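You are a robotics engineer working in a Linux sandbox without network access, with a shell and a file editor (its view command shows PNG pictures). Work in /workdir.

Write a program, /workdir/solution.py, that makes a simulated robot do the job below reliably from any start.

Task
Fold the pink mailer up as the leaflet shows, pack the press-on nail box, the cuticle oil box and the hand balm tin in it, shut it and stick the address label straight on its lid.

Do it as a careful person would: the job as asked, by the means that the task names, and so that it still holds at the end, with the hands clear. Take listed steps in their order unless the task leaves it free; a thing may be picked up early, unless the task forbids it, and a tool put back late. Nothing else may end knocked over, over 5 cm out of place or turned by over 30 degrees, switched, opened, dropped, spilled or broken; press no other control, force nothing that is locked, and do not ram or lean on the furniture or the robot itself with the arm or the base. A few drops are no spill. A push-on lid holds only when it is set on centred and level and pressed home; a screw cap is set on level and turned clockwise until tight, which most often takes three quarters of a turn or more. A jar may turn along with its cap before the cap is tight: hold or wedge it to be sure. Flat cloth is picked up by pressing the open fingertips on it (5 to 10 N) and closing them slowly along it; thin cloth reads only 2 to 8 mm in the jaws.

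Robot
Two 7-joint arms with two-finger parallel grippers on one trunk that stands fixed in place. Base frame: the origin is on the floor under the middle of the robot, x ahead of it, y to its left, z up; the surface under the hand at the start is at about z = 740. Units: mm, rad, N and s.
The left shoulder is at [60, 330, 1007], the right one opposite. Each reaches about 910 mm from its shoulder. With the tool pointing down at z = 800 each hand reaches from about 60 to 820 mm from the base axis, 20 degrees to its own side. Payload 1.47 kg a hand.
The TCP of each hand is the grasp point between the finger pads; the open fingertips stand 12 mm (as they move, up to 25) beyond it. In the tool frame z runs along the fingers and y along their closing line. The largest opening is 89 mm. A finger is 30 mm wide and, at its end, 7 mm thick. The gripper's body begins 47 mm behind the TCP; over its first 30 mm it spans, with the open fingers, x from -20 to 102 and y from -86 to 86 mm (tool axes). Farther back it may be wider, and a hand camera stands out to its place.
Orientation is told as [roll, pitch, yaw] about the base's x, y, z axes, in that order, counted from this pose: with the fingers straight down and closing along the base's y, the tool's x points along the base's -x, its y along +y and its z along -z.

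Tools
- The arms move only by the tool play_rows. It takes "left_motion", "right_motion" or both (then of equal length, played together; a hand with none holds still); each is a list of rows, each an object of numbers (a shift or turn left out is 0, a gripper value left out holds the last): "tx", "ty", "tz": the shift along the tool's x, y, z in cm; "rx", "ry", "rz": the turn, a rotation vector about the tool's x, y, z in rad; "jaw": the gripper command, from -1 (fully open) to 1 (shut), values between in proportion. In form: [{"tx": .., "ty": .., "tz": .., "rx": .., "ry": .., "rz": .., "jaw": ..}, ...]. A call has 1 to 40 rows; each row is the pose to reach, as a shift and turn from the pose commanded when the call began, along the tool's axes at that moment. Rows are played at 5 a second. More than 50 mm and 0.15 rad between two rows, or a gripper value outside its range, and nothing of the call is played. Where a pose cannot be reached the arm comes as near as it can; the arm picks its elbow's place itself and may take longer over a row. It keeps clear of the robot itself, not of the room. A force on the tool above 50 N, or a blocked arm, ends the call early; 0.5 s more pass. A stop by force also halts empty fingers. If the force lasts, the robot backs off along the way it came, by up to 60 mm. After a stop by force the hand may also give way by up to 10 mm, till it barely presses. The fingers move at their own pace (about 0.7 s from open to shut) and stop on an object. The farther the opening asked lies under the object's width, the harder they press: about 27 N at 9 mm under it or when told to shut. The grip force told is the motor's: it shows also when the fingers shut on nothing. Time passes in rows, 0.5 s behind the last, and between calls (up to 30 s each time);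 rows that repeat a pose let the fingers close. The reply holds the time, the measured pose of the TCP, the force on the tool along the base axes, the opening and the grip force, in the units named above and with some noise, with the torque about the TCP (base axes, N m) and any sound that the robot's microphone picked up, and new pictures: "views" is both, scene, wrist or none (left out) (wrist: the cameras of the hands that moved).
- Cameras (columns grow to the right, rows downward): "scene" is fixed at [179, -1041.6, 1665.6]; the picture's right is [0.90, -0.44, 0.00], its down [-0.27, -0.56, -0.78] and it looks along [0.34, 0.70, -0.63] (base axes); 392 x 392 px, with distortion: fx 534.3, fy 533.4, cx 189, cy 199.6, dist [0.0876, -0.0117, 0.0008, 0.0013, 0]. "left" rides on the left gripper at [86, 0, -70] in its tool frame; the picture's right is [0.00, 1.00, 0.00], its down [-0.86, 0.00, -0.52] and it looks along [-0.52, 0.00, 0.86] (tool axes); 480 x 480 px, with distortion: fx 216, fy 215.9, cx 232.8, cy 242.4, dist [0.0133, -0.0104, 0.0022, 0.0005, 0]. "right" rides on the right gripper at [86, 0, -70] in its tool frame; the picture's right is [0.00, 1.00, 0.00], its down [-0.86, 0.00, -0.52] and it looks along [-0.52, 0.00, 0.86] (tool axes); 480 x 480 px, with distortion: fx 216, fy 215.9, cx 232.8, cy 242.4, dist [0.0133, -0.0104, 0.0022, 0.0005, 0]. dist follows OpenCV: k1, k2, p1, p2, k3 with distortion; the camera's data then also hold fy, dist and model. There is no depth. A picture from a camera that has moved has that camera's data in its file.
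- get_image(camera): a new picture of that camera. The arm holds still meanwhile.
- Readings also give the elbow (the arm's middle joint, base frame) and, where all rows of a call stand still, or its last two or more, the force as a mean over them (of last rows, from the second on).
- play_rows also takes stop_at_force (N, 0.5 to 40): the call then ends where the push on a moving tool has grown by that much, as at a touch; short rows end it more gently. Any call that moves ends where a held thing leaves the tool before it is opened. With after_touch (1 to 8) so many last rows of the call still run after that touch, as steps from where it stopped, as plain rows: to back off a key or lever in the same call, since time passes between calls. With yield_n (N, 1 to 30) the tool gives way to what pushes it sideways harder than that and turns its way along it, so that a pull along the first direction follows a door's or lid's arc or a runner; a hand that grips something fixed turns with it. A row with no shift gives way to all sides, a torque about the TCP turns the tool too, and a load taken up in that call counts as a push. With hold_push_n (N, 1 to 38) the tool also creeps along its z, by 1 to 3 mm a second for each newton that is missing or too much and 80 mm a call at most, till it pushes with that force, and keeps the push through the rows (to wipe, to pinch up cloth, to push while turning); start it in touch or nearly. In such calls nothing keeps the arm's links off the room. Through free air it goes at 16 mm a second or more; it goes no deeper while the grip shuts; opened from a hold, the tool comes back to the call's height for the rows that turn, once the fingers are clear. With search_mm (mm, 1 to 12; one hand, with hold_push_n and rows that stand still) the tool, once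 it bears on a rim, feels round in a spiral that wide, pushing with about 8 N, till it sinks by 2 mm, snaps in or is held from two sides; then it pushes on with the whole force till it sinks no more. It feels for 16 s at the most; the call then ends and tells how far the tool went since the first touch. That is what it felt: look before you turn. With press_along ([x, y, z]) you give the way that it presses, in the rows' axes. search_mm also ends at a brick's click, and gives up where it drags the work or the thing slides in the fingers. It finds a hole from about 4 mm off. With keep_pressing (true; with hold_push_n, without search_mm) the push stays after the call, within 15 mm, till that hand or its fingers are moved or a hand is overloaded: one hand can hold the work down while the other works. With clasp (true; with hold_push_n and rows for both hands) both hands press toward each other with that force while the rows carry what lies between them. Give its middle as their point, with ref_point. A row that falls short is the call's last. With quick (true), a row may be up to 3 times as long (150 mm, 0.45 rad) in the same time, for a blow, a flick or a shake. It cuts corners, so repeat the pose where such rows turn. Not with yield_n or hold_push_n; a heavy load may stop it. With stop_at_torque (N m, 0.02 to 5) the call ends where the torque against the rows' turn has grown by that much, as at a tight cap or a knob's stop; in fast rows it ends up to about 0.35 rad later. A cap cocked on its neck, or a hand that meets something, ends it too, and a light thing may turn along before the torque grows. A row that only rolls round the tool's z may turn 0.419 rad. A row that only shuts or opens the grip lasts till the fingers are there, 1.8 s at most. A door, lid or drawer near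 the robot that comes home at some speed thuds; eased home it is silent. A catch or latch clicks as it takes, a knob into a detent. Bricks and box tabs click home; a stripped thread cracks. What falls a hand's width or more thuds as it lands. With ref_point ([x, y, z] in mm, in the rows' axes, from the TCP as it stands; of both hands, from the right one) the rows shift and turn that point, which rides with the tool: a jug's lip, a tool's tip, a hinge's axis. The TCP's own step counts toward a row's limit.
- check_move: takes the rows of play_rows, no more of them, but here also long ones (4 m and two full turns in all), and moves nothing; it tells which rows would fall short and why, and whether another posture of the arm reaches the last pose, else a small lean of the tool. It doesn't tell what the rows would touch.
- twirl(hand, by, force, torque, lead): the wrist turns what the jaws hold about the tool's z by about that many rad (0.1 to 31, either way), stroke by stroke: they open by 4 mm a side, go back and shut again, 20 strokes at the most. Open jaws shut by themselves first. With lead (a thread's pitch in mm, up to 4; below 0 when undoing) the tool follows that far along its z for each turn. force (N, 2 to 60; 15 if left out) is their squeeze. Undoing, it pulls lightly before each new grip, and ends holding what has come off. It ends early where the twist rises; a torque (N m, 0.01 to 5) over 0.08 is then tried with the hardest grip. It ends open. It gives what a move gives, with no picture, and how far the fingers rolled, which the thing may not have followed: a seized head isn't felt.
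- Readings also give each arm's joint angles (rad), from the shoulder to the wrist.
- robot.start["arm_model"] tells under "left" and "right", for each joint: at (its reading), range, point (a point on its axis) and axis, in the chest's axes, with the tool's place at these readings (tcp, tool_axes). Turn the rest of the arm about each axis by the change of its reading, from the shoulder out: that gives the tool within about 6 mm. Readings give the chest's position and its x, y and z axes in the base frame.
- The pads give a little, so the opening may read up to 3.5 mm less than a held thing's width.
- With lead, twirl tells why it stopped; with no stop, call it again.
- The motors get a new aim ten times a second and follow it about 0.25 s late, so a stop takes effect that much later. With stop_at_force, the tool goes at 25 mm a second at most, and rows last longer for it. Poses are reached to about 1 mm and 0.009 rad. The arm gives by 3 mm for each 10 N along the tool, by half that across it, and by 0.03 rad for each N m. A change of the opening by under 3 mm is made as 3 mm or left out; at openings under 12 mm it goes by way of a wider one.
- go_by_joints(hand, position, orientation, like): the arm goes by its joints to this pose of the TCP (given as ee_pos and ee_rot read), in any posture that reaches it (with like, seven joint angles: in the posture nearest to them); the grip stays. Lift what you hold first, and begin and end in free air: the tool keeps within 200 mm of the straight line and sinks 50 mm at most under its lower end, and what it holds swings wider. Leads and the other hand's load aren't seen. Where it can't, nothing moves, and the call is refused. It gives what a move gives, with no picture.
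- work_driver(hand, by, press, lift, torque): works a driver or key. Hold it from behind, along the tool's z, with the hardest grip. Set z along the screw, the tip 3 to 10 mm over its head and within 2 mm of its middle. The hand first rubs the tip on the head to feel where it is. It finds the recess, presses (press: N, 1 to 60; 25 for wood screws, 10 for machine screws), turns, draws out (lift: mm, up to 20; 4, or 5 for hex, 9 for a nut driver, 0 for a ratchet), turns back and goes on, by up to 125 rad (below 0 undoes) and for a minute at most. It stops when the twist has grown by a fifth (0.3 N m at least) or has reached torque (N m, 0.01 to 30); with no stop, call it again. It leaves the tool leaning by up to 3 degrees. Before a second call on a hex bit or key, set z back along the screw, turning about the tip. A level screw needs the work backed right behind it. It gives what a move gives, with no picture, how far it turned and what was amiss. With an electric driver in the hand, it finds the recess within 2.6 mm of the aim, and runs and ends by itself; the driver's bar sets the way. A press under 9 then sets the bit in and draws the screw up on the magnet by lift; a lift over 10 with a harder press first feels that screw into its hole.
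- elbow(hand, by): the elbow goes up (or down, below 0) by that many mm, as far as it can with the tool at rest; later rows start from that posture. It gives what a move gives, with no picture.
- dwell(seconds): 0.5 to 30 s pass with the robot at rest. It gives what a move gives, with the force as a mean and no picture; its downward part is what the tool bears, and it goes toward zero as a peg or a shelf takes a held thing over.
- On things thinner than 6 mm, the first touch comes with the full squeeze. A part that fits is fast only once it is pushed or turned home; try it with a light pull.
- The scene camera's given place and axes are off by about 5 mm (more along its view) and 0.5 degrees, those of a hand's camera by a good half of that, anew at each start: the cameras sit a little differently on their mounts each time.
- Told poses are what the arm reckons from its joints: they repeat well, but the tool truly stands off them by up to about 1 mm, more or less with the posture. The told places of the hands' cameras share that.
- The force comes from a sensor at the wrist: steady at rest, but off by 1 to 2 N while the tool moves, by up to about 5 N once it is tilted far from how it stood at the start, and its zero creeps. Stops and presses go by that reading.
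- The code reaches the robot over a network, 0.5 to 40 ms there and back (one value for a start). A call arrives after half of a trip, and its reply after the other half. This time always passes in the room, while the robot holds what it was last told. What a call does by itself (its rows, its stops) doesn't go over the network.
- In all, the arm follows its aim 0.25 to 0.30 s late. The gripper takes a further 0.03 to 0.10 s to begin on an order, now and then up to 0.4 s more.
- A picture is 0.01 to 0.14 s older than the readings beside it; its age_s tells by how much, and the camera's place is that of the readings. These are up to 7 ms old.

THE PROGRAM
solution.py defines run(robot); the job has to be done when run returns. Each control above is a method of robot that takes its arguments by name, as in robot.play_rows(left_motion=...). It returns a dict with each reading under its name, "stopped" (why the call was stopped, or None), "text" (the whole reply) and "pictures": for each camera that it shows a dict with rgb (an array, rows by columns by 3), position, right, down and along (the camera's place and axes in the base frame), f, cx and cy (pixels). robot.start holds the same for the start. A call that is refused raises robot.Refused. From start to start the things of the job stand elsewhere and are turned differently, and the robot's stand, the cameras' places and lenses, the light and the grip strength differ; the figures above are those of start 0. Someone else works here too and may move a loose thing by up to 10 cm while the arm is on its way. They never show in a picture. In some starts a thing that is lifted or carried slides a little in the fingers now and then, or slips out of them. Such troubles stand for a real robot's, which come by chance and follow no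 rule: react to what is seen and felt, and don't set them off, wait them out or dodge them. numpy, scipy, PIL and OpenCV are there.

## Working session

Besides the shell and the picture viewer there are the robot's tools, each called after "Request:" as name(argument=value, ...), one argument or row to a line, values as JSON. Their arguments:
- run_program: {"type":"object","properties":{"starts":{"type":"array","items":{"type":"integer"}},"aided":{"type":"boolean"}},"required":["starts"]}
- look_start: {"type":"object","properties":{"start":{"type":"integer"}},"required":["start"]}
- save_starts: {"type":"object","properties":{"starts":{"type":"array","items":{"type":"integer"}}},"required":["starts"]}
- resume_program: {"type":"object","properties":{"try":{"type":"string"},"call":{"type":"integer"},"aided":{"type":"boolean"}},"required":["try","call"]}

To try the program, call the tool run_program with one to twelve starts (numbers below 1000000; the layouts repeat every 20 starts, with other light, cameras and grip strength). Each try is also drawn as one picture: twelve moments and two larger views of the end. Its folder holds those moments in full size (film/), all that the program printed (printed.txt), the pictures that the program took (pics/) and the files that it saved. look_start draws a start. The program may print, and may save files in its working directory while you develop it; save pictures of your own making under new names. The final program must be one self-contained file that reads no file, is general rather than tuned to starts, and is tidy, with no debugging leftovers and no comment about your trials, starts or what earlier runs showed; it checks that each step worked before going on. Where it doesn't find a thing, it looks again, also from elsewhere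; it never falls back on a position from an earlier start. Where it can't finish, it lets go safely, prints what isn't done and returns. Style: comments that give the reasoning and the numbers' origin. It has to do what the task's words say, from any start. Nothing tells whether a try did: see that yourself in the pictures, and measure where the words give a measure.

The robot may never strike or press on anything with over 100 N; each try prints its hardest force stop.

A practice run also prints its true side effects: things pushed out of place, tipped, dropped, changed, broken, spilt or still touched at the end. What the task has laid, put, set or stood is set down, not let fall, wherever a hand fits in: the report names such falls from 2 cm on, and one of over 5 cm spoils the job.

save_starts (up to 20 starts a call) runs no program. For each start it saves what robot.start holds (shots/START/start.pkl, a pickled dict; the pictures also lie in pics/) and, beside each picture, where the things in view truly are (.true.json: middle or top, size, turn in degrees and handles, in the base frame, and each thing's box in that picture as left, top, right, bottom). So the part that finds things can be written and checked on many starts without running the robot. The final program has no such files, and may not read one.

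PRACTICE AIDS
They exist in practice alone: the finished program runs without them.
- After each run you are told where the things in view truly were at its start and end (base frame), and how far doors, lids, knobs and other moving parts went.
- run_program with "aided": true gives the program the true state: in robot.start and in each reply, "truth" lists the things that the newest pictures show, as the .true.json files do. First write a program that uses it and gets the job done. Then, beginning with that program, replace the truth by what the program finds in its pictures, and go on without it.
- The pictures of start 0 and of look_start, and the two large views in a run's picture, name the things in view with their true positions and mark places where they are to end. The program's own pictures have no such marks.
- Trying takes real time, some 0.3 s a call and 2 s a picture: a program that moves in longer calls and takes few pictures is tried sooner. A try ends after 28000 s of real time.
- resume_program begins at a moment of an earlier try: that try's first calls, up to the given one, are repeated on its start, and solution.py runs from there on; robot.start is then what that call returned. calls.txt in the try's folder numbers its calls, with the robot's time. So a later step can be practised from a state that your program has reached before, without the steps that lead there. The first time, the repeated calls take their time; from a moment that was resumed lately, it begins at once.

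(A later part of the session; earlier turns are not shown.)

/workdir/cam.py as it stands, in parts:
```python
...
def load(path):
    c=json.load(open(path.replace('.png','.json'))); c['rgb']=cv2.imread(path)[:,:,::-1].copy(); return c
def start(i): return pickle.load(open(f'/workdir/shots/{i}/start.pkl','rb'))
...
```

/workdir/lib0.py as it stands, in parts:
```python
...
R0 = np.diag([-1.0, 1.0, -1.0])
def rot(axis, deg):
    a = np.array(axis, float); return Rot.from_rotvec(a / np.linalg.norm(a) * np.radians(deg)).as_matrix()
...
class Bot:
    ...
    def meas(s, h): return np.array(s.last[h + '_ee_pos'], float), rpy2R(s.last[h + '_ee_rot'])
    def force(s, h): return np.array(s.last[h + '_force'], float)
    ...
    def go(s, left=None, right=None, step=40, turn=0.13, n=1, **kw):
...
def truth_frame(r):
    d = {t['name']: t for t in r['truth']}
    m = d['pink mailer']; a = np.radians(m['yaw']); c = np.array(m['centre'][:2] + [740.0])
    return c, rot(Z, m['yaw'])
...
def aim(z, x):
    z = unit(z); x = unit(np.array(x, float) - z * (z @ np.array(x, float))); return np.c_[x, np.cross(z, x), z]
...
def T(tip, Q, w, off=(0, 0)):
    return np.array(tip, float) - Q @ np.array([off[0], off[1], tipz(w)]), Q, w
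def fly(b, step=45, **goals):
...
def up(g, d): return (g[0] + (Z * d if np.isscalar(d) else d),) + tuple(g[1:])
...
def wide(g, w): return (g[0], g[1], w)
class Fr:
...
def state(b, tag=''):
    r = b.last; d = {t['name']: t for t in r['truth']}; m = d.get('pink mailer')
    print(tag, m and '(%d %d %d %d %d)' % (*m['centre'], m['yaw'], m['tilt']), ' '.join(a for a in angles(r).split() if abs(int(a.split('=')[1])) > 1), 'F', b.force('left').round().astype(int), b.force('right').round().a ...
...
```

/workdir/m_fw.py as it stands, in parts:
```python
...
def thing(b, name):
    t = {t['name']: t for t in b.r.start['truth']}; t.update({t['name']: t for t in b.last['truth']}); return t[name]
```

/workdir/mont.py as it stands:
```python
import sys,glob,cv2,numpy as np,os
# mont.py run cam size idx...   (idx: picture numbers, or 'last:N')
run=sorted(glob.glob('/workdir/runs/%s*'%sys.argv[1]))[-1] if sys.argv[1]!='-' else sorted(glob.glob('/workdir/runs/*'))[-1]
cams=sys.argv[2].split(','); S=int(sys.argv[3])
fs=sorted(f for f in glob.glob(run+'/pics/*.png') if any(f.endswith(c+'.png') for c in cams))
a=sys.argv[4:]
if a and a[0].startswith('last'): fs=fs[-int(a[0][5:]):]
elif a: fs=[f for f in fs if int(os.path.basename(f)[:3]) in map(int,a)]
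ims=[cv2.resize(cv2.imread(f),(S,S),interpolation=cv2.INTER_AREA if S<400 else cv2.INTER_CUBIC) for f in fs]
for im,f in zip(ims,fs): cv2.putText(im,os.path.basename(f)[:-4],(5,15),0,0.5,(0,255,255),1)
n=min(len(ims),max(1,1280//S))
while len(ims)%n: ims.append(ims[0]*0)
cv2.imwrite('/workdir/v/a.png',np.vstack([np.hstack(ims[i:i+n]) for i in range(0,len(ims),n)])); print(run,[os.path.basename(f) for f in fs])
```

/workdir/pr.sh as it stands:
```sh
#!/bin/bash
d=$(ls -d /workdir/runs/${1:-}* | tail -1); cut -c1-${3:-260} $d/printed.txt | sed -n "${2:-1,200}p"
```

```bash
cd /workdir; for r in 027 028 031 032; do echo "=== $r"; sed -n '/^def run/,$p' runs/${r}_start0/solution.py; done; cat kin.py geo.py cam.py truth.py dev.py
```

```text
=== 027
def run(robot):
    b = Bot(robot); s = 1; B, A = 'right', 'left'; E = 381
    Qp = lambda sd: aim([-0.4 * sd, -0.35, -1], sd * X)
    fly(b, left=(np.array([480, 250, 950.]), rot(Z, 270) @ R0, 89))
    F = drag(b, B, E + 90, truth_frame(b.last)[0][1])
    G = lambda th, lean=None, w=0, d=26: F(fwfork(th, th if lean is None else lean, w, -s, roll=20, depth=d))
    fly(b, **{B: up(F(T([60 * s, 20, 3], Qp(s), 0)), 40), A: up(G(0, 60, 89, 18), 60)})
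    b.go(**{B: F(T([60 * s, 20, 12], Qp(s), 0))}); b.press(B, 20)
    b.go(**{A: back(up(G(0, 60, 89, 18), -8), 35)}); b.go(**{A: up(G(0, 60, 89, 18), -8)}); state(b, 'before')
    b.play({A: [G(t, 60, 89, 18 + t / 8) for t in range(0, 61, 5)]}, views='scene'); state(b, 'carried')
    b.play({A: [G(60, 60, w) for w in (80, 70, 60, 50, 40, 30, 22, 15, 8, 0, 0, 0)]}, views='both'); state(b, 'gripped')
    b.play({A: [G(t) for t in range(65, 91, 5)]}); state(b, 'up')
    b.go(**{B: up(b.cmd[B], 40)}, views='scene'); state(b, 'B up')
    F1 = Fr(*truth_frame(b.last)); g0 = b.cmd[A]
    # grip pose in the mailer frame, FW upright
    gm = (F1.M.T @ (g0[0] - F1.c), F1.M.T @ g0[1], 0)
    F = Fr([400, F1.c[1], 740], rot(Z, -90))
    H = lambda be, fw, dz=0: up(F(about(about(gm, -X, (0, -59, 1.3), fw - 90), -X, (0, 59, 1.3), be)), dz)
    b.go(**{A: H(0, 90, 1), B: up(F(T([60 * s, 90, 3], Qp(s), 0)), 40)}, step=20, views='scene'); state(b, 'shifted')
    b.go(**{B: F(T([60 * s, 90, 12], Qp(s), 0))}); b.press(B, 20); state(b, 'pressed')
    b.play({A: [H(t, 90 - t) for t in range(5, 51, 5)]}, views='scene'); state(b, '50')
    b.play({A: [H(t, 90 - t) for t in range(55, 101, 5)]}, views='scene'); state(b, '100')
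    b.go(**{B: back(b.cmd[B], 30)}); b.go(**{B: up(b.cmd[B], np.array([0, -150 * s, 100]))}, views='scene'); state(b, 'B off')
    fw = lambda t: -10 - 15 * (t - 100) / 45
    for t in range(115, 146, 15):
        b.play({A: [H(k, fw(k), -1.5) for k in (t - 10, t - 5, t, t)]}, views='scene'); state(b, str(t))
    b.play({A: [H(k, fw(k), (145 - k) / 6) for k in range(140, 99, -5)]}, views='scene'); state(b, '100')
    b.play({A: [H(k, -10, 8) for k in range(95, 69, -5)]}, views='scene'); state(b, '70')
    b.play({A: [H(k, 90 - k * 100 / 70, k / 9) for k in range(65, -1, -5)]}, views='both'); state(b, 'down')
=== 028
def run(robot):
    b = Bot(robot); s = 1; B, A = 'right', 'left'
    gm = fwfork(90, 90, 0, -s, roll=20, depth=26); gm = up(gm, 2)
    F = Fr([400, -111, 740], rot(Z, -90))
    H = lambda be, fw, dz=0: up(F(about(about(gm, -X, (0, -59, 1.3), fw - 90), -X, (0, 59, 1.3), be)), dz)
    fw = lambda t: -10 - 15 * (t - 100) / 45
    print(b.cmd[A][0], H(145, -25)[0])
    fly(b, right=(np.array([450, -400, 1000.]), b.cmd[B][1], 0), views='scene'); state(b, 'away')
    b.last = robot.dwell(seconds=20)
    b.play({A: [H(k, fw(k), (145 - k) / 6) for k in range(140, 99, -5)]}, views='scene'); state(b, '100')
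    F = Fr([460, -111, 740], rot(Z, -90))
    b.play({A: [H(k, -10, 8) for k in range(95, 79, -5)]}, views='scene'); state(b, '80')
    b.play({A: [H(k, 90 - k * 100 / 80, k / 10) for k in range(75, -1, -5)]}, views='both'); state(b, 'down')
    for k in range(3):
        b.last = robot.dwell(seconds=10); b.play({A: [H(0, 90)]}, views='scene'); state(b, 'wait')
=== 031
def run(robot):
    b = Bot(robot); s = 1; B, A = 'right', 'left'
    b.go(**{A: up(b.cmd[A], np.array([-15, 38, 2])) + (0,)}, n=4, views='scene'); state(b)
    F = Fr(*truth_frame(b.last))
    ears(b, s, B, F, 65)
    k2(b, s, B, F)
    b.go(**{A: b.cmd[A] + (25,)}, n=4); b.go(**{A: back(b.cmd[A], 60)}, views='both'); state(b, 'released')
    F = Fr(*truth_frame(b.last))
    ears(b, -s, A, F, 90)
    F = Fr(*truth_frame(b.last))
    k1(b, -s, A, F)
    b.go(**{B: up(b.cmd[B], F.M @ np.array([10, 0, 40]))}, views='both'); state(b, 'k2 off')
=== 032
def run(robot):
    b = Bot(robot); s = 1
    F = Fr(*truth_frame(b.last))
    G = lambda w: F(fwfork(90, 90, 0, 1, roll=20, depth=26))[:2] + (w,)
    fly(b, right=back(G(30), 60)); b.go(right=G(30)); b.go(right=G(0), n=5); state(b, 'both')
    b.go(left=b.cmd['left'] + (25,), n=4); b.go(left=back(b.cmd['left'], 60))
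    b.go(right=up(b.cmd['right'], np.array([0, -35, 0])) + (0,), n=3, views='scene'); state(b, 'swapped')
    F = Fr(*truth_frame(b.last))
    ears(b, -1, 'left', F, 65)
    k2(b, -1, 'left', F)
    b.go(right=b.cmd['right'] + (25,), n=4); b.go(right=back(b.cmd['right'], 60), views='both'); state(b, 'released')
    k1(b, 1, 'right', F)
    b.go(left=up(b.cmd['left'], F.M @ np.array([-10, 0, 40])), views='both'); state(b, 'k2 off')
    roll(b, -1, 'left', 'right', F)
class Arm:
    def __init__(s, start, h):
        m = start['arm_model'][h]
        C = np.array(start['chest axes'], float); c = np.array(start['chest position'], float)
        s.q0 = np.array(m['at']); s.lim = np.array(m['range'])
        s.pt = np.array(m['point']) @ C + c
        s.ax = np.array(m['axis']) @ C; s.ax /= np.linalg.norm(s.ax, axis=1)[:, None]
        s.tcp = np.array(m['tcp']) @ C + c
        s.R = Rot.from_matrix((np.array(m['tool_axes']) @ C).T).as_matrix()
        s.Kx = np.array([[[0, -a[2], a[1]], [a[2], 0, -a[0]], [-a[1], a[0], 0]] for a in s.ax]); s.K2 = s.Kx @ s.Kx
    def fk(s, q):
        d = q - s.q0
        E = np.eye(3) + np.sin(d)[:, None, None] * s.Kx + (1 - np.cos(d))[:, None, None] * s.K2
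        R = np.eye(3); t = np.zeros(3); P = np.zeros((7, 3)); A = np.zeros((7, 3))
        for i in range(7):
            P[i] = R @ s.pt[i] + t; A[i] = R @ s.ax[i]
            R = R @ E[i]; t = P[i] - R @ s.pt[i]
        return R @ s.tcp + t, R @ s.R, P, A
    def ik(s, p, Q, q, margin=0.05, it=60):
        q = np.array(q, float); lo, hi = s.lim[:, 0] + margin, s.lim[:, 1] - margin
        for k in range(it):
            p1, Q1, P, A = s.fk(q)
            e = np.r_[(p - p1) / 300, cv2.Rodrigues(Q @ Q1.T)[0].ravel()]
            if np.abs(e).max() < 3e-4: return q, True
            J = np.vstack([np.cross(A, p1 - P).T / 300, A.T])
            free = np.ones(7)
            for _ in range(3):
                Jf = J * free
                dq = Jf.T @ np.linalg.solve(Jf @ Jf.T + 2e-3 * np.eye(6), e)
                out = ((q + dq < lo) & (dq < 0) & (q < lo + 1e-3)) | ((q + dq > hi) & (dq > 0) & (q > hi - 1e-3))
                if not out.any(): break
                free[out] = 0
            q = np.clip(q + dq * min(1, 0.3 / (np.abs(dq).max() + 1e-9)), lo, hi)
        return q, False
# offline collision model, all in the mailer frame (u,v,w), table top w=0
TH=2.6
def H(axis,pt,deg):
    R=rot(axis,deg); pt=np.array(pt,float); A=np.eye(4); A[:3,:3]=R; A[:3,3]=pt-R@pt; return A
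def panels(a):
    g=lambda k:a.get(k,0); h=TH/2; out={}
    out['base']=(np.eye(4),[(-98.2,-59),(98.2,-59),(98.2,59),(-98.2,59)])
    F=H(-X,(0,-59,h),g('FW')); Bk=H(X,(0,59,h),g('BW')); Ld=Bk@H(X,(0,118,h),g('L')); Tk=Ld@H(X,(0,232,h),g('TF'))
    out['FW']=(F,[(-94.8,-117.6),(94.8,-117.6),(94.8,-59),(-94.8,-59)])
    out['BW']=(Bk,[(-94.8,59),(94.8,59),(94.8,118),(-94.8,118)])
    out['L']=(Ld,[(-87.5,118),(87.5,118),(87.5,232),(-87.5,232)])
    out['TF']=(Tk,[(-82,232),(82,232),(82,268),(77,279),(66,284),(-66,284),(-77,279),(-82,268)])
    for s,n in ((1,'R'),(-1,'L')):
        m=lambda P:[(s*u,v) for u,v in P]
        O=H(-s*Y,(s*98.2,0,h),g(n+'OW')); Tp=O@H(-s*Y,(s*157.3,0,h),g(n+'WT')); I=Tp@H(-s*Y,(s*164.1,0,h),g(n+'IW'))
        out[n+'OW']=(O,m([(98.2,-59),(157.3,-59),(157.3,59),(98.2,59)]))
        out[n+'WT']=(Tp,m([(157.3,-55.5),(164.1,-55.5),(164.1,55.5),(157.3,55.5)]))
        out[n+'IW']=(I,m([(164.1,-55.5),(221.5,-52.5),(221.5,52.5),(164.1,55.5)]))
        ear=[(94.8,61.2),(146,61.2),(149,64),(149,99.5),(124,113),(94.8,115.5)]
        out[n+'FE']=(F@H(-s*Y,(s*94.8,0,h),g(n+'FE')),m([(u,-v) for u,v in ear]))
        out[n+'BE']=(Bk@H(-s*Y,(s*94.8,0,h),g(n+'BE')),m(ear))
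        out[n+'LW']=(Ld@H(-s*Y,(s*87.5,0,h),g(n+'LW')),m([(87.5,120),(100,124),(114,134),(126,149),(135,168),(135,207),(87.5,224)]))
    return out
def hand_boxes(w):
    t=tipz(w); B=[]
    def box(n,lo,hi,R=np.eye(3)): lo,hi=np.array(lo,float),np.array(hi,float); B.append((n,(lo+hi)/2,np.abs(hi-lo)/2,R))
    def bar(n,a,b,hx,hy):
        a,b=np.array([0,*a],float),np.array([0,*b],float); d=b-a; L=np.linalg.norm(d); d/=L
        B.append((n,(a+b)/2,np.array([hx,hy,L/2]),np.c_[X,np.cross(d,X),d]))
    for s,n in ((1,'+'),(-1,'-')):
        y=w/2
        box('pad'+n,(-15,s*y,t-38),(15,s*(y+6),t)); box('rib'+n,(-8,s*(y+6),t-42),(8,s*(y+12.6),t-7.5))
        bar('link'+n,(s*(y+8),t-41),(s*(y+24),t-59),13,6); bar('knuckle'+n,(s*(y+20),t-58),(s*(y+44-w*0.08),t-68),10,7)
        bar('inner'+n,(s*(y+9),t-44),(s*18,-55),13,6); bar('outer'+n,(s*(y+42-w*0.08),t-68),(s*40,-95),8,7)
    box('palm',(-22,-50,-47),(22,50,-65)); box('body',(-30,-54,-65),(30,54,-150)); box('wrist',(-42,-42,-150),(42,42,-290))
    box('xbox',(-58,-20,-80),(-28,20,-130)); box('cam',(66,-16,-52),(106,16,-92)); box('camarm',(30,-6,-80),(80,6,-125))
    return B
def box_pts(c,h,R,step=5):
    g=[np.linspace(-x,x,max(2,int(2*x/step)+2)) for x in h]
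    P=np.stack(np.meshgrid(*g,indexing='ij'),-1).reshape(-1,3)
    P=P[(np.abs(np.abs(P)-h)<1e-6).any(1)]
    return P@R.T+c
_hp={}
def hand_pts(w):
    k=round(w)
    if k not in _hp:
        Ps=[];ns=[]
        for n,c,h,R in hand_boxes(k):
            P=box_pts(c,h,R,2.5 if n[:3] in('pad','rib') else 5 if h.max()<30 else 9); Ps.append(P); ns+=[n]*len(P)
        _hp[k]=(np.vstack(Ps),np.array(ns))
    return _hp[k]
def sd_box(P,c,h,R):
    d=np.abs((P-c)@R)-h; return np.linalg.norm(np.maximum(d,0),axis=1)+np.minimum(d.max(1),0)
def sd_panel(P,A,poly):
    q=(P-A[:3,3])@A[:3,:3]; poly=np.array(poly,float); e=np.roll(poly,-1,0)-poly; n=np.c_[e[:,1],-e[:,0]]; n/=np.linalg.norm(n,axis=1)[:,None]
    if ((poly.mean(0)-poly[0])@n[0])>0: n=-n
    d=np.c_[(q[:,:2]@n.T-(poly*n).sum(1)).max(1),np.abs(q[:,2]-TH/2)-TH/2]
    return np.linalg.norm(np.maximum(d,0),axis=1)+np.minimum(d.max(1),0)
def clear(pose,a=None,other=None,edge=-1e4,within=8,base=np.eye(4)):
    p,Q,w=pose; P,ns=hand_pts(w); P=P@Q.T+p; res=[]
    def add(n,d):
        i=d.argmin()
        if d[i]<(within if n!='hand' else 40): res.append((round(float(d[i]),1),n,str(ns[i])))
    add('table',sd_box(P,np.array([0,edge+1e4,-15]),np.array([1e4,1e4,15]),np.eye(3)) if edge>-1e4 else P[:,2])
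    if a is not None:
        for n,(A,poly) in panels(a).items(): add(n,sd_panel(P,base@A,poly))
    if other is not None:
        p2,Q2,w2=other; add('hand',np.min([sd_box(P,Q2@c+p2,h,Q2@R) for n,c,h,R in hand_boxes(w2)],0))
    return ' '.join('%s/%s:%s'%(n,k,d) for d,n,k in sorted(res))
def draw(a,poses,views=((-70,25),(-20,25)),s=1.1,size=520,edge=None,ctr=(0,20,70),base=np.eye(4)):
    faces=[]
    for n,(A,poly) in panels(a).items():
        A=base@A; faces.append((np.array([[u,v,TH/2] for u,v in poly])@A[:3,:3].T+A[:3,3],(190,170,250)))
    for k,(p,Q,w) in enumerate(poses):
        for n,c,h,R in hand_boxes(w):
            for ax in range(3):
                for sg in(-1,1):
                    i,j=[x for x in range(3) if x!=ax]; F=np.zeros((4,3)); F[:,ax]=sg*h[ax]; F[:,i]=np.array([-1,1,1,-1])*h[i]; F[:,j]=np.array([-1,-1,1,1])*h[j]
                    faces.append(((F@R.T+c)@Q.T+p,(90,90,90) if n not in('palm','body','wrist') else [(240,220,200),(200,240,210)][k%2]))
    out=[]
    for az,el in views:
        d=np.array([np.cos(np.radians(az))*np.cos(np.radians(el)),np.sin(np.radians(az))*np.cos(np.radians(el)),np.sin(np.radians(el))]); r=np.cross(Z,d); r/=np.linalg.norm(r); up=np.cross(d,r)
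        im=np.full((size,size,3),255,np.uint8); zb=np.full((size,size),-1e9); yy,xx=np.mgrid[:size,:size]
        for F,col in faces:
            F=F-ctr; q=np.c_[F@r*s+size/2,size/2-F@up*s]; z=F@d; m=np.zeros((size,size),np.uint8); cv2.fillPoly(m,[q.round().astype(np.int32)],1); cv2.polylines(m,[q.round().astype(np.int32)],True,2)
            k=np.linalg.lstsq(np.c_[q,np.ones(len(q))],z,rcond=None)[0]; zz=np.clip(k[0]*xx+k[1]*yy+k[2],z.min(),z.max())+(m==2)*1.0; vis=(m>0)&(zz>zb); zb[vis]=zz[vis]; im[vis]=col; im[vis&(m==2)]=0
        out.append(im)
    return np.hstack(out)
import numpy as np, cv2, json, pickle
def K(c): return np.array([[c['f'],0,c['cx']],[0,c.get('fy',c['f']),c['cy']],[0,0,1.0]])
def Rc(c): return np.array([c['right'],c['down'],c['along']],float)
def rays(c,px):
    px=np.asarray(px,float).reshape(-1,1,2)
    n=cv2.undistortPoints(px,K(c),np.array(c['dist'],float)).reshape(-1,2)
    return np.c_[n,np.ones(len(n))]@Rc(c)
def onplane(c,px,z):
    d=rays(c,px); p=np.array(c['position'],float)
    return p+d*((z-p[2])/d[:,2])[:,None]
def proj(c,P):
    q=(np.asarray(P,float).reshape(-1,3)-np.array(c['position']))@Rc(c).T
    x=q[:,0]/q[:,2]; y=q[:,1]/q[:,2]; k1,k2,p1,p2,k3=c['dist']
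    r2=x*x+y*y; g=1+k1*r2+k2*r2*r2+k3*r2**3
    xd=x*g+2*p1*x*y+p2*(r2+2*x*x); yd=y*g+p1*(r2+2*y*y)+2*p2*x*y
    return np.c_[c['f']*xd+c['cx'],c.get('fy',c['f'])*yd+c['cy']]
def load(path):
    c=json.load(open(path.replace('.png','.json'))); c['rgb']=cv2.imread(path)[:,:,::-1].copy(); return c
def start(i): return pickle.load(open(f'/workdir/shots/{i}/start.pkl','rb'))
def tri(cs,pxs):
    A=np.zeros((3,3)); b=np.zeros(3)
    for c,px in zip(cs,pxs):
        d=rays(c,px)[0]; d/=np.linalg.norm(d); M=np.eye(3)-np.outer(d,d); A+=M; b+=M@np.array(c['position'])
    return np.linalg.solve(A,b)
def ortho(c,o,u,v,w,h,s):
    # picture of the plane o+a*u+b*v, a in [-w/2,w/2] to the right, b up
    a,b=np.meshgrid((np.arange(int(w*s))+.5)/s-w/2, h/2-(np.arange(int(h*s))+.5)/s)
    P=np.array(o)+a[...,None]*np.array(u)+b[...,None]*np.array(v)
    q=proj(c,P.reshape(-1,3)).reshape(a.shape+(2,)).astype(np.float32)
    return cv2.remap(np.ascontiguousarray(c['rgb'][:,:,::-1]),q[...,0],q[...,1],cv2.INTER_CUBIC)
import json
def things(i):
    d={}
    for c in ['scene','right','left']:
        t=json.load(open(f'/workdir/shots/{i}/pics/000_{c}.true.json'))
        for th in t['things']: d.setdefault(th['name'],th)
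    return d
exec(open('/workdir/lib0.py').read()); exec(open('/workdir/kin.py').read())
from cam import *
from truth import things
X,Y,Z=np.eye(3)
exec(open('/workdir/geo.py').read())
```

View /workdir/start0/pics/000_scene.png

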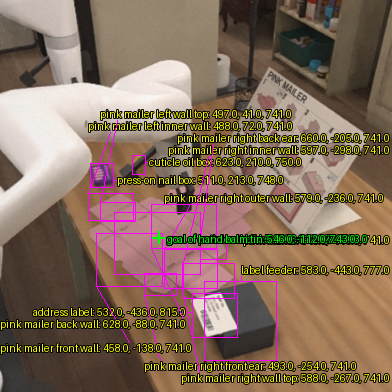

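View /workdir/start0/pics/000_left.png

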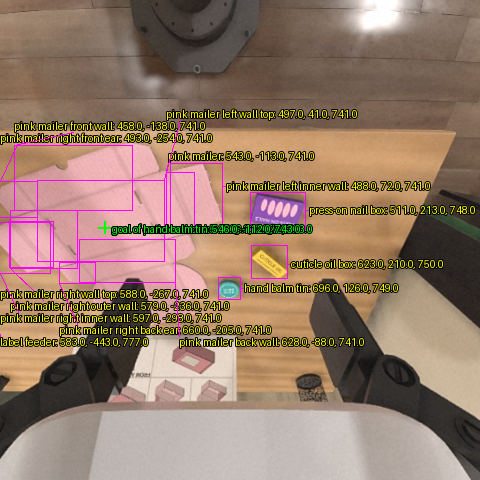

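```bash
cd /workdir; python3 mont.py 033 scene,left,right 420 last:3; ./pr.sh 033; cat shots/0/pics/000_left.true.json | python3 -c "
import json,sys
for t in json.load(sys.stdin)['things']: print({k:v for k,v in t.items() if k not in ('box',)})" | cut -c1-330 | grep -v "mailer [a-z]* [a-z]*" ; ls shots/0/pics
```

```text
/workdir/runs/033_start0 ['159_left.png', '159_right.png', '159_scene.png']
grip (441 -97 742 -90 0) LBE=90 LFE=90 LIW=94 LOW=90 LWT=86 RBE=90 RFE=90 F [0 0 0] [0 0 0] w 9.6 2.9
right off (441 -97 742 -90 0) FW=87 LBE=90 LFE=90 LIW=94 LOW=90 LWT=86 RBE=85 RFE=84 F [0 0 0] [0 0 0] w 9.6 30.1
shifted (451 13 742 -90 1) BW=89 FW=87 LBE=90 LFE=90 LIW=94 LOW=90 LWT=86 F [0 0 0] [0 0 0] w 9.6 30.1
tilted (452 14 752 -90 5) FW=87 LBE=90 LFE=90 LIW=94 LOW=90 LWT=86 F [ 0  0 -1] [0 0 0] w 9.6 0.0
under (451 13 743 -90 1) FW=87 LBE=90 LFE=90 LIW=94 LOW=90 LWT=86 RIW=5 ROW=11 RWT=6 F [0 1 0] [ 1 -1  0] w 9.6 0.0
rolled (452 13 742 -90 0) LBE=90 LFE=90 LIW=94 LOW=90 LWT=86 RBE=90 RFE=90 RIW=57 ROW=90 RWT=99 F [ 0 -1  0] [0 1 2] w 9.6 28.8
pinch (452 13 742 -90 0) LBE=90 LFE=90 LIW=94 LOW=90 LWT=86 RBE=89 RFE=89 RIW=80 ROW=89 RWT=86 F [ 1  0 -3] [-1 -1  8] w 9.6 21.1
open (451 13 742 -90 0) LBE=90 LFE=90 LIW=94 LOW=90 LWT=86 RBE=90 RFE=90 RIW=99 ROW=90 RWT=80 F [0 0 0] [0 0 0] w 9.6 36.5
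   ! heard: click, click
pinch (451 13 742 -90 0) LBE=90 LFE=90 LIW=94 LOW=90 LWT=86 RBE=90 RFE=90 RIW=100 ROW=90 RWT=81 F [0 1 0] [ 0 -1  0] w 9.6 9.1
open (451 13 742 -90 0) LBE=90 LFE=90 LIW=94 LOW=90 LWT=86 RBE=90 RFE=90 RIW=98 ROW=90 RWT=81 F [0 0 0] [0 0 0] w 9.6 36.5
free (451 13 741 -90 0) LIW=93 LWT=86 RFE=90 RIW=98 ROW=90 RWT=81 F [0 0 0] [0 0 0] w 30.4 36.5
{'name': 'pink mailer', 'centre': [543.0, -113.0, 741.0], 'size': [196.0, 118.0, 3.0], 'yaw': -74.0, 'tilt': 0, 'foot_top_z': [740.0, 743.0]}
{'name': 'press-on nail box', 'centre': [511.0, 213.0, 748.0], 'size': [85.0, 52.0, 17.0], 'yaw': -100.0, 'tilt': 0, 'foot_top_z': [740.0, 757.0]}
{'name': 'pink mailer inside', 'top': [546.0, -112.0, 743.0], 'size': [152.0, 91.0], 'yaw': -74.0}
{'name': 'cuticle oil box', 'centre': [623.0, 210.0, 750.0], 'size': [80.0, 26.0, 20.0], 'yaw': 48.0, 'tilt': 0, 'foot_top_z': [740.0, 760.0]}
{'name': 'hand balm tin', 'centre': [696.0, 126.0, 749.0], 'size': [50.0, 50.0, 18.0], 'yaw': -86.0, 'tilt': 0, 'foot_top_z': [740.0, 758.0]}
{'name': 'address label', 'centre': [532.0, -436.0, 815.0], 'size': [96.0, 64.0, 0.0], 'yaw': -99.0, 'tilt': 0, 'foot_top_z': [815.0, 816.0]}
{'name': 'label feeder', 'centre': [583.0, -443.0, 777.0], 'size': [120.0, 118.0, 75.0], 'yaw': -99.0, 'tilt': 0, 'foot_top_z': [740.0, 815.0]}
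000_left.json
000_left.png
000_left.true.json
000_right.json
000_right.png
000_right.true.json
000_scene.json
000_scene.png
000_scene.true.json
```

View /workdir/v/a.png

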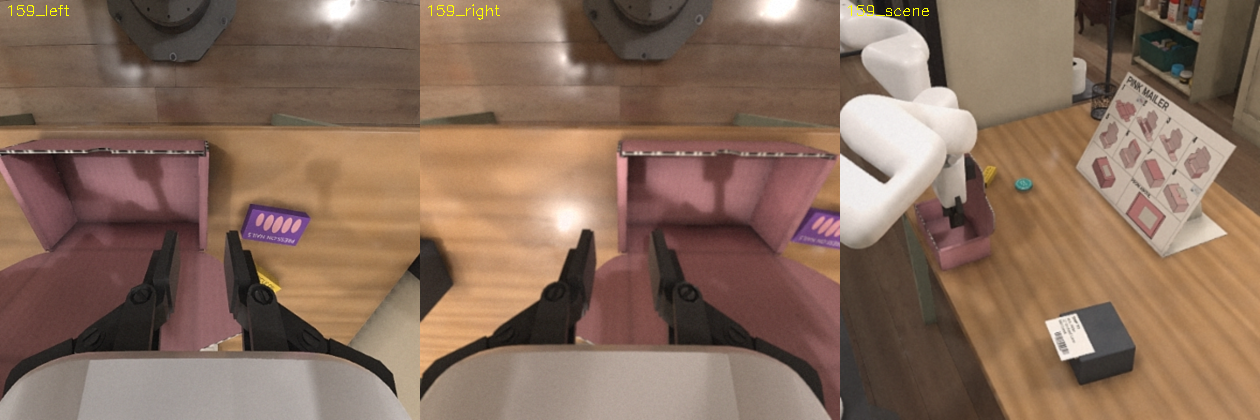

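```bash
cd /workdir; cat >> m_fw.py <<'EOF'
def pick(b, h, name, width, height, turn=0, lean=8):
    t = thing(b, name); c = np.array(t['centre'], float); yaw = (t['yaw'] + 15) % 180 - 15 if 'tin' not in name else 0
    Q = rot(Z, yaw) @ rot(Y, -lean) @ R0
    g = T([c[0], c[1], 740 + height - 10], Q, width)
    fly(b, **{h: wide(up(g, 60), width + 24)}); b.go(**{h: wide(g, width + 24)}); b.go(**{h: wide(g, width - 4)}, n=5, views='wrist')
    print(name, b.last[h + '_grip_width'], b.last[h + '_finger_force'])
    b.go(**{h: wide(up(g, 90), None)})
def place(b, h, F, u, v, width, height, turn=0, lean=8, slide=0):
    Q = rot(Z, turn) @ aim(rot(X, lean) @ -Z, -Y)
    g = wide(F(T([u, v, 2.6 + height - 10], Q, width)), None)
    fly(b, **{h: up(g, 90)}); b.go(**{h: up(g, 8)})
    if slide:
        b.go(**{h: up(g, 2)}); g = up(g, F.M[:, 0] * slide); b.go(**{h: up(g, 2)}, step=8)
    b.go(**{h: up(g, -3)}, n=4, stop_at_force=3); print('down', F.M.T @ (b.meas(h)[0] - g[0]), b.force(h))
    b.go(**{h: b.cmd[h] + (width + 6,)}, n=4, views='wrist'); b.go(**{h: up(b.cmd[h], 90)}, views='both')
def goods(b, F):
    for t in b.last['truth']:
        if 'mailer' not in t['name'] and 'centre' in t: print('   ', t['name'], F.M.T @ (np.array(t['centre']) - F.c), t['yaw'], t['tilt'])
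EOF
cat > m_exp.py <<'EOF'
def run(robot):
    b = Bot(robot)
    F = Fr(*truth_frame(b.last))
    fly(b, right=(np.array([450, -300, 1000.]), R0, 0), left=(np.array([520, 200, 950.]), R0, 89), views='both')
    T0 = {t['name']: t for t in b.last['truth']}; b.r.start['truth'] = list(T0.values())
    pick(b, 'left', 'press-on nail box', 52, 17); place(b, 'left', F, -34, 3, 52, 17); state(b); goods(b, F)
    pick(b, 'left', 'cuticle oil box', 26, 20); place(b, 'left', F, 25, 3, 26, 20, slide=-27); state(b); goods(b, F)
    pick(b, 'left', 'hand balm tin', 50, 18); place(b, 'left', F, 47, -3, 50, 18, turn=55); state(b); goods(b, F)
EOF
cat lib0.py m_fw.py m_exp.py > solution.py
```

```text
(no output)
```

Request:
resume_program(
  try="033_start0",
  call=126,
  aided=true,
)

```text
start 0: the program ran to its end; ended at 315 s after 30 calls; force stops 0; side effects: nail mailer on the floor; picture: runs/034_start0/film.png
truly, at the start (base frame, mm): pink mailer middle [543.0, -113.0, 741.0], turned -74.0 degrees; press-on nail box middle [511.0, 213.0, 748.0], turned -100.0 degrees; pink mailer inside top [546.0, -112.0, 743.0], turned -74.0 degrees; cuticle oil box middle [623.0, 210.0, 750.0], turned 48.0 degrees; hand balm tin middle [696.0, 126.0, 749.0], turned -86.0 degrees; address label middle [532.0, -436.0, 815.0], turned -99.0 degrees; pink mailer right outer wall middle [579.0, -236.0, 741.0], turned to -0.0 degrees (shut 90.0, open 0.0); pink mailer right front ear middle [493.0, -254.0, 741.0], turned to -0.0 degrees (shut 90.0, open 0.0); pink mailer right wall top middle [588.0, -267.0, 741.0], turned to 0.0 degrees (shut 90.0, open 0.0); pink mailer right inner wall middle [597.0, -298.0, 741.0], turned to 0.0 degrees (shut 90.0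, open 0.0); pink mailer right back ear middle [660.0, -205.0, 741.0], turned to 0.0 degrees (shut 90.0, open 0.0); pink mailer front wall middle [458.0, -138.0, 741.0], turned to 0.0 degrees (shut 90.0, open 0.0); label feeder middle [583.0, -443.0, 777.0], turned -99.0 degrees; pink mailer back wall middle [628.0, -88.0, 741.0], turned to -0.0 degrees (shut 90.0, open 0.0); pink mailer left inner wall middle [488.0, 72.0, 741.0], turned to 0.0 degrees (shut 90.0, open 0.0); pink mailer left wall top middle [497.0, 41.0, 741.0], turned to 0.0 degrees (shut 90.0, open 0.0)
truly, at the end (base frame, mm): pink mailer middle [262.0, -62.0, 60.0], turned -118.0 degrees; press-on nail box middle [454.0, 66.0, 748.0], turned -180.0 degrees; pink mailer inside top [263.0, -63.0, 56.0], turned -118.0 degrees; cuticle oil box middle [455.0, 15.0, 750.0], turned 0.0 degrees; hand balm tin middle [448.0, -33.0, 749.0], turned -31.0 degrees; address label middle [532.0, -436.0, 815.0], turned -99.0 degrees; label feeder middle [583.0, -443.0, 777.0], turned -99.0 degrees
truly, parts that move: pink mailer right outer wall turns from 90 (shut) to 0 (open) degrees: -0 at the start, -0 to 90.4 on the way, 89.6 at the end; pink mailer right front ear turns from 90 (shut) to 0 (open) degrees: -0 at the start, -0 to 90.1 on the way, 89.5 at the end; pink mailer right wall top turns from 90 (shut) to 0 (open) degrees: 0 at the start, 0 to 99.4 on the way, 81 at the end; pink mailer right inner wall turns from 90 (shut) to 0 (open) degrees: 0 at the start, 0 to 99.5 on the way, 98.2 at the end; pink mailer right back ear turns from 90 (shut) to 0 (open) degrees: 0 at the start, 0 to 90.1 on the way, 89.5 at the end; pink mailer front wall turns from 90 (shut) to 0 (open) degrees: 0 at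 the start, 0 to 89.4 on the way, 89.4 at the end; pink mailer back wall turns from 90 (shut) to 0 (open) degrees: -0 at the start, -0 to 90.2 on the way, 90.2 at the end; pink mailer left inner wall turns from 90 (shut) to 0 (open) degrees: 0 at the start, 0 to 94.3 on the way, 93.1 at the end
press-on nail box 51.2 8.7
down [ 5.   2.3 26.5] [-0.9  1.3  7. ]
 (259 -47 486 -98 21) BW=90 LBE=90 LIW=93 LOW=90 L=-2 F [0 0 0] [0 0 0] w 57.9 0.0
    press-on nail box [-28.   3.   8.] 180.0 0
    cuticle oil box [-197.  172.   10.] 48.0 0
    hand balm tin [-113.  245.    9.] -86.0 0
    address label [449.  81.  75.] -99.0 0
    label feeder [456. 132.  37.] -99.0 0
   ! heard: thud
cuticle oil box 25.6 8.6
down [ 0.5 -0.2 -2.7] [-0.3 -0.6  0.1]
 (262 -62 60 -118 90)  F [-1  0  0] [0 0 0] w 32.0 0.0
    press-on nail box [-53.   3.   8.] -180.0 0
    cuticle oil box [-2.  4. 10.] 0.0 0
    hand balm tin [-113.  245.    9.] -86.0 0
    address label [449.  81.  75.] -99.0 0
    label feeder [456. 132.  37.] -99.0 0
hand balm tin 49.6 15.7
down [-0.3 -0.6 -3.1] [-0.4 -0.2 -0.1]
 (262 -62 60 -118 90)  F [0 0 0] [0 0 0] w 55.7 0.0
    press-on nail box [-53.   3.   8.] -180.0 0
    cuticle oil box [-2.  4. 10.] 0.0 0
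    hand balm tin [46. -3.  9.] -31.0 0
    address label [449.  81.  75.] -99.0 0
    label feeder [456. 132.  37.] -99.0 0
```

```bash
cd /workdir; python3 mont.py 034 scene,left 320 | cut -c1-400; cut -c1-250 runs/034_start0/log.txt | head -30; ls runs/034_start0 runs/034_start0/film
```

```text
/workdir/runs/034_start0 ['163_left.png', '163_scene.png', '164_left.png', '164_scene.png', '167_left.png', '172_left.png', '173_left.png', '173_scene.png', '176_left.png', '183_left.png', '184_left.png', '184_scene.png', '187_left.png', '192_left.png', '193_left.png', '193_scene.png']
t=269.3 ['right', 'left'] rows=6 ["left joints allow a turn about the tool's z of: [1.047, -5.76]", "right joints allow a turn about the tool's z of: [6.109, -0.873]"]
    left p [520.  201.2 950.4] err [0.  1.2 0.4] rerr [0.2 0.  0.2] F [0.  0.3 0. ] q [ -58.   61.  103.  112.  -59.   90. -123.]
    right p [ 449.4 -300.7 1000.6] err [-0.6 -0.7  0.6] rerr [ 0.2 -0.1  0.1] F [ 0.1 -0.3  0.7] q [  85.  -46.  -61.  125.  -40.   83. -141.]
t=272.1 ['left'] rows=11 ["left joints allow a turn about the tool's z of: [2.443, -4.189]"]
    left p [510.6 210.8 828.7] err [ 0.1  0.8 -0.3] rerr [ 0.1 -0.   0.2] F [-0.2 -0.2  0.2] q [-54.  52.  83. 122. -64.  72. -39.]
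    right p [ 449.7 -300.7 1000.3] err [-0.3 -0.7  0.3] rerr [-0.  0.  0.] F [ 0.  -0.4  0.6] q [  85.  -46.  -61.  125.  -40.   83. -141.]
t=273.2 ['left'] rows=2 ["left joints allow a turn about the tool's z of: [2.443, -4.014]"]
    left p [511.1 210.8 769.1] err [0.6 0.8 0.1] rerr [ 0.  -0.   0.1] F [-0.4  0.   0. ] q [-50.  56.  75. 122. -71.  68. -36.]
    right p [ 449.7 -300.7 1000.3] err [-0.3 -0.7  0.3] rerr [-0.  0.  0.] F [-0.2 -0.4  0.3] q [  85.  -46.  -61.  125.  -40.   83. -141.]
t=275.1 ['left'] rows=5 ["left joints allow a turn about the tool's z of: [2.443, -4.014]"]
    left p [511.1 210.9 769.1] err [0.6 0.9 0.1] rerr [ 0.  -0.   0.1] F [-0.2 -0.1  0. ] q [-50.  56.  75. 122. -71.  68. -36.]
    right p [ 449.8 -300.7 1000.3] err [-0.2 -0.7  0.3] rerr [-0.  0.  0.] F [-0.1 -0.5  0.5] q [  85.  -46.  -61.  125.  -40.   83. -141.]
t=276.2 ['left'] rows=3 ["left joints allow a turn about the tool's z of: [2.443, -4.189]"]
    left p [510.7 211.  858.7] err [ 0.2  1.  -0.3] rerr [ 0.  -0.   0.1] F [-0.1  0.1 -0.3] q [-56.  50.  88. 121. -61.  75. -41.]
    right p [ 449.9 -300.7 1000.3] err [-0.1 -0.7  0.3] rerr [0.1 0.  0. ] F [-0.1 -0.3  0.3] q [  85.  -46.  -61.  125.  -40.   83. -141.]
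t=279.0 ['left'] rows=11 ["left joints allow a turn about the tool's z of: [1.396, -5.236]"]
    left p [452.3  47.4 860.6] err [ 1.4  0.4 -1. ] rerr [ 0.  -0.4  0.3] F [-0.1 -0.5  0.1] q [-39.  59.  92. 124. -71.  74. -96.]
    right p [ 449.8 -300.7 1000.3] err [-0.2 -0.7  0.3] rerr [-0.  0.  0.] F [ 0.  -0.4  0.3] q [  85.  -46.  -61.  125.  -40.   83. -141.]
t=280.1 ['left'] rows=3 ["left joints allow a turn about the tool's z of: [1.396, -6.283]"]
    left p [453.3  43.  796.7] err [ 2.4 -4.  17.1] rerr [-1.3  1.4 -0.1] F [-0.1  2.6 32.4] q [-36.  63.  83. 124. -78.  68. -95.]
    right p [ 449.4 -300.6 1000.5] err [-0.6 -0.6  0.5] rerr [-0.  0.  0.] F [-0.1 -0.5  0.1] q [  85.  -46.  -61.  125.  -40.   83. -141.]
t=281.1 ['left'] rows=4 ["left joints allow a turn about the tool's z of: [1.396, -5.236]", "stopped in row 2 (left hand): the force on the tool changed by as much as was asked; the commanded pose now lies on the row's line, as far along as the tool 
    left p [453.2  42.  798.1] err [0. 0. 0.] rerr [0. 0. 0.] F [-0.9  1.3  7. ] q [-36.  64.  83. 123. -76.  68. -96.]
    right p [ 449.7 -300.7 1000.4] err [-0.3 -0.7  0.4] rerr [-0.  0.  0.] F [-0.1 -0.5  0. ] q [  85.  -46.  -61.  125.  -40.   83. -141.]
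t=283.4 ['left'] rows=4 ["left joints allow a turn about the tool's z of: [1.396, -5.236]"]
    left p [453.1  41.8 798.8] err [-0.1 -0.2  0.7] rerr [-0.1  0.4 -0. ] F [-0.1 -0.1  0.6] q [-36.  64.  83. 123. -76.  68. -96.]
    right p [ 449.8 -300.7 1000.3] err [-0.2 -0.7  0.3] rerr [-0.  0.  0.] F [-0.1 -0.3  0. ] q [  85.  -46.  -61.  125.  -40.   83. -141.]
t=284.6 ['left'] rows=3 ["left joints allow a turn about the tool's z of: [1.396, -5.411]"]
    left p [452.8  42.6 885.7] err [0. 0. 0.] rerr [0. 0. 0.] F [-0.1 -0.2 -0.1] q [-40.  59.  95. 121. -67.  75. -99.]
    right p [ 449.8 -300.7 1000.3] err [-0.2 -0.7  0.3] rerr [0.1 0.  0. ] F [-0.2 -0.3  0.4] q [  85.  -46.  -61.  125.  -40.   83. -141.]
runs/034_start0:
calls.txt
film
film.png
log.txt
paths.pkl
pics
printed.txt
solution.py

runs/034_start0/film:
00_227s.png
01_239s.png
02_253s.png
03_253s.png
04_266s.png
05_268s.png
06_269s.png
07_285s.png
08_300s.png
09_300s.png
10_315s.png
11_315s.png
```

View /workdir/v/a.png

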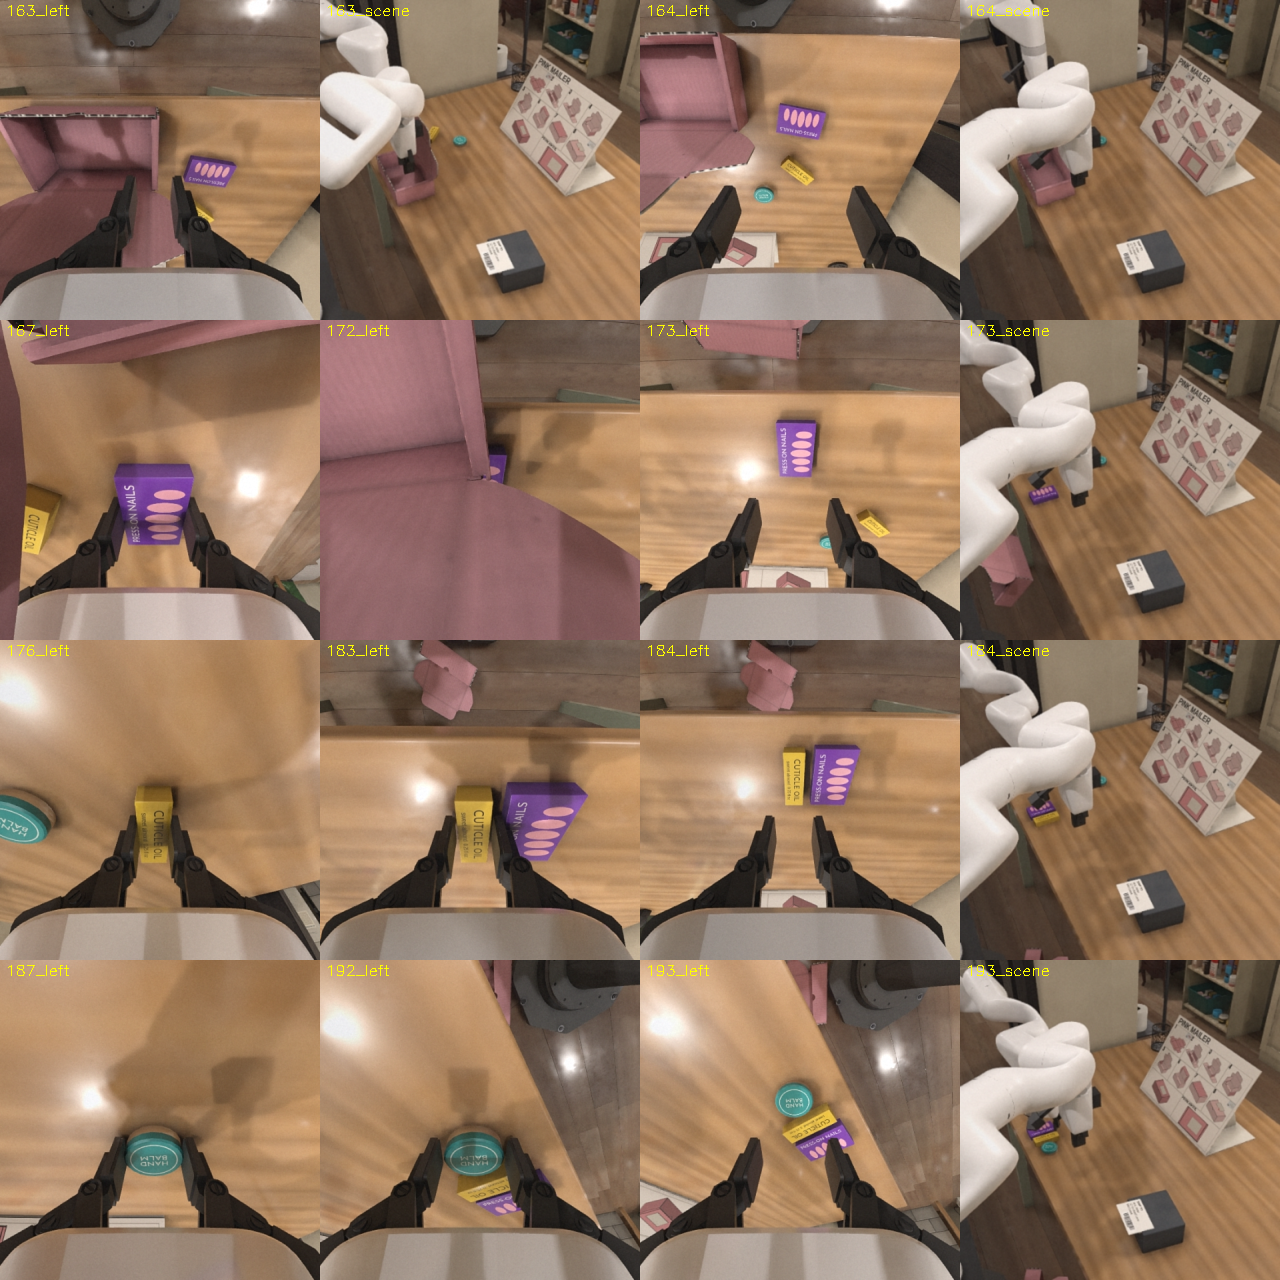

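```bash
cd /workdir; python3 - <<'EOF'
s=open('m_fw.py').read()
s=s.replace("yaw = (t['yaw'] + 15) % 180 - 15 if 'tin' not in name else 0","yaw = (t['yaw'] - 170) % 180 + 170 if 'tin' not in name else 270\n    if yaw > 325: yaw -= 180")
s=s.replace("fly(b, **{h: wide(up(g, 60), width + 24)});","fly(b, **{h: wide(up(g, 250), width + 24)});")
s=s.replace("b.go(**{h: wide(up(g, 90), None)})","b.go(**{h: wide(up(g, 250), None)})")
s=s.replace("fly(b, **{h: up(g, 90)}); b.go(**{h: up(g, 8)})","fly(b, **{h: up(g, Z * 250 - F.M[:, 1] * 20)}); b.go(**{h: up(g, Z * 70 - F.M[:, 1] * 5)}); b.go(**{h: up(g, 8)})")
s=s.replace("b.go(**{h: up(b.cmd[h], 90)}, views='both')","b.go(**{h: up(b.cmd[h], 70)}); b.go(**{h: up(b.cmd[h], Z * 180 - F.M[:, 1] * 20)}, views='both')")
open('m_fw.py','w').write(s)
s=open('m_exp.py').read()
s=s.replace("fly(b, right=(np.array([450, -300, 1000.]), R0, 0), left=(np.array([520, 200, 950.]), R0, 89), views='both')","b.go(left=up(b.cmd['left'], 120), right=up(b.cmd['right'], 120)); fly(b, right=(np.array([450, -300, 1000.]), R0, 0), left=(np.array([520, 200, 1020.]), R0, 89), views='both')")
open('m_exp.py','w').write(s)
EOF
cat lib0.py m_fw.py m_exp.py > solution.py
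```

```text
(no output)
```

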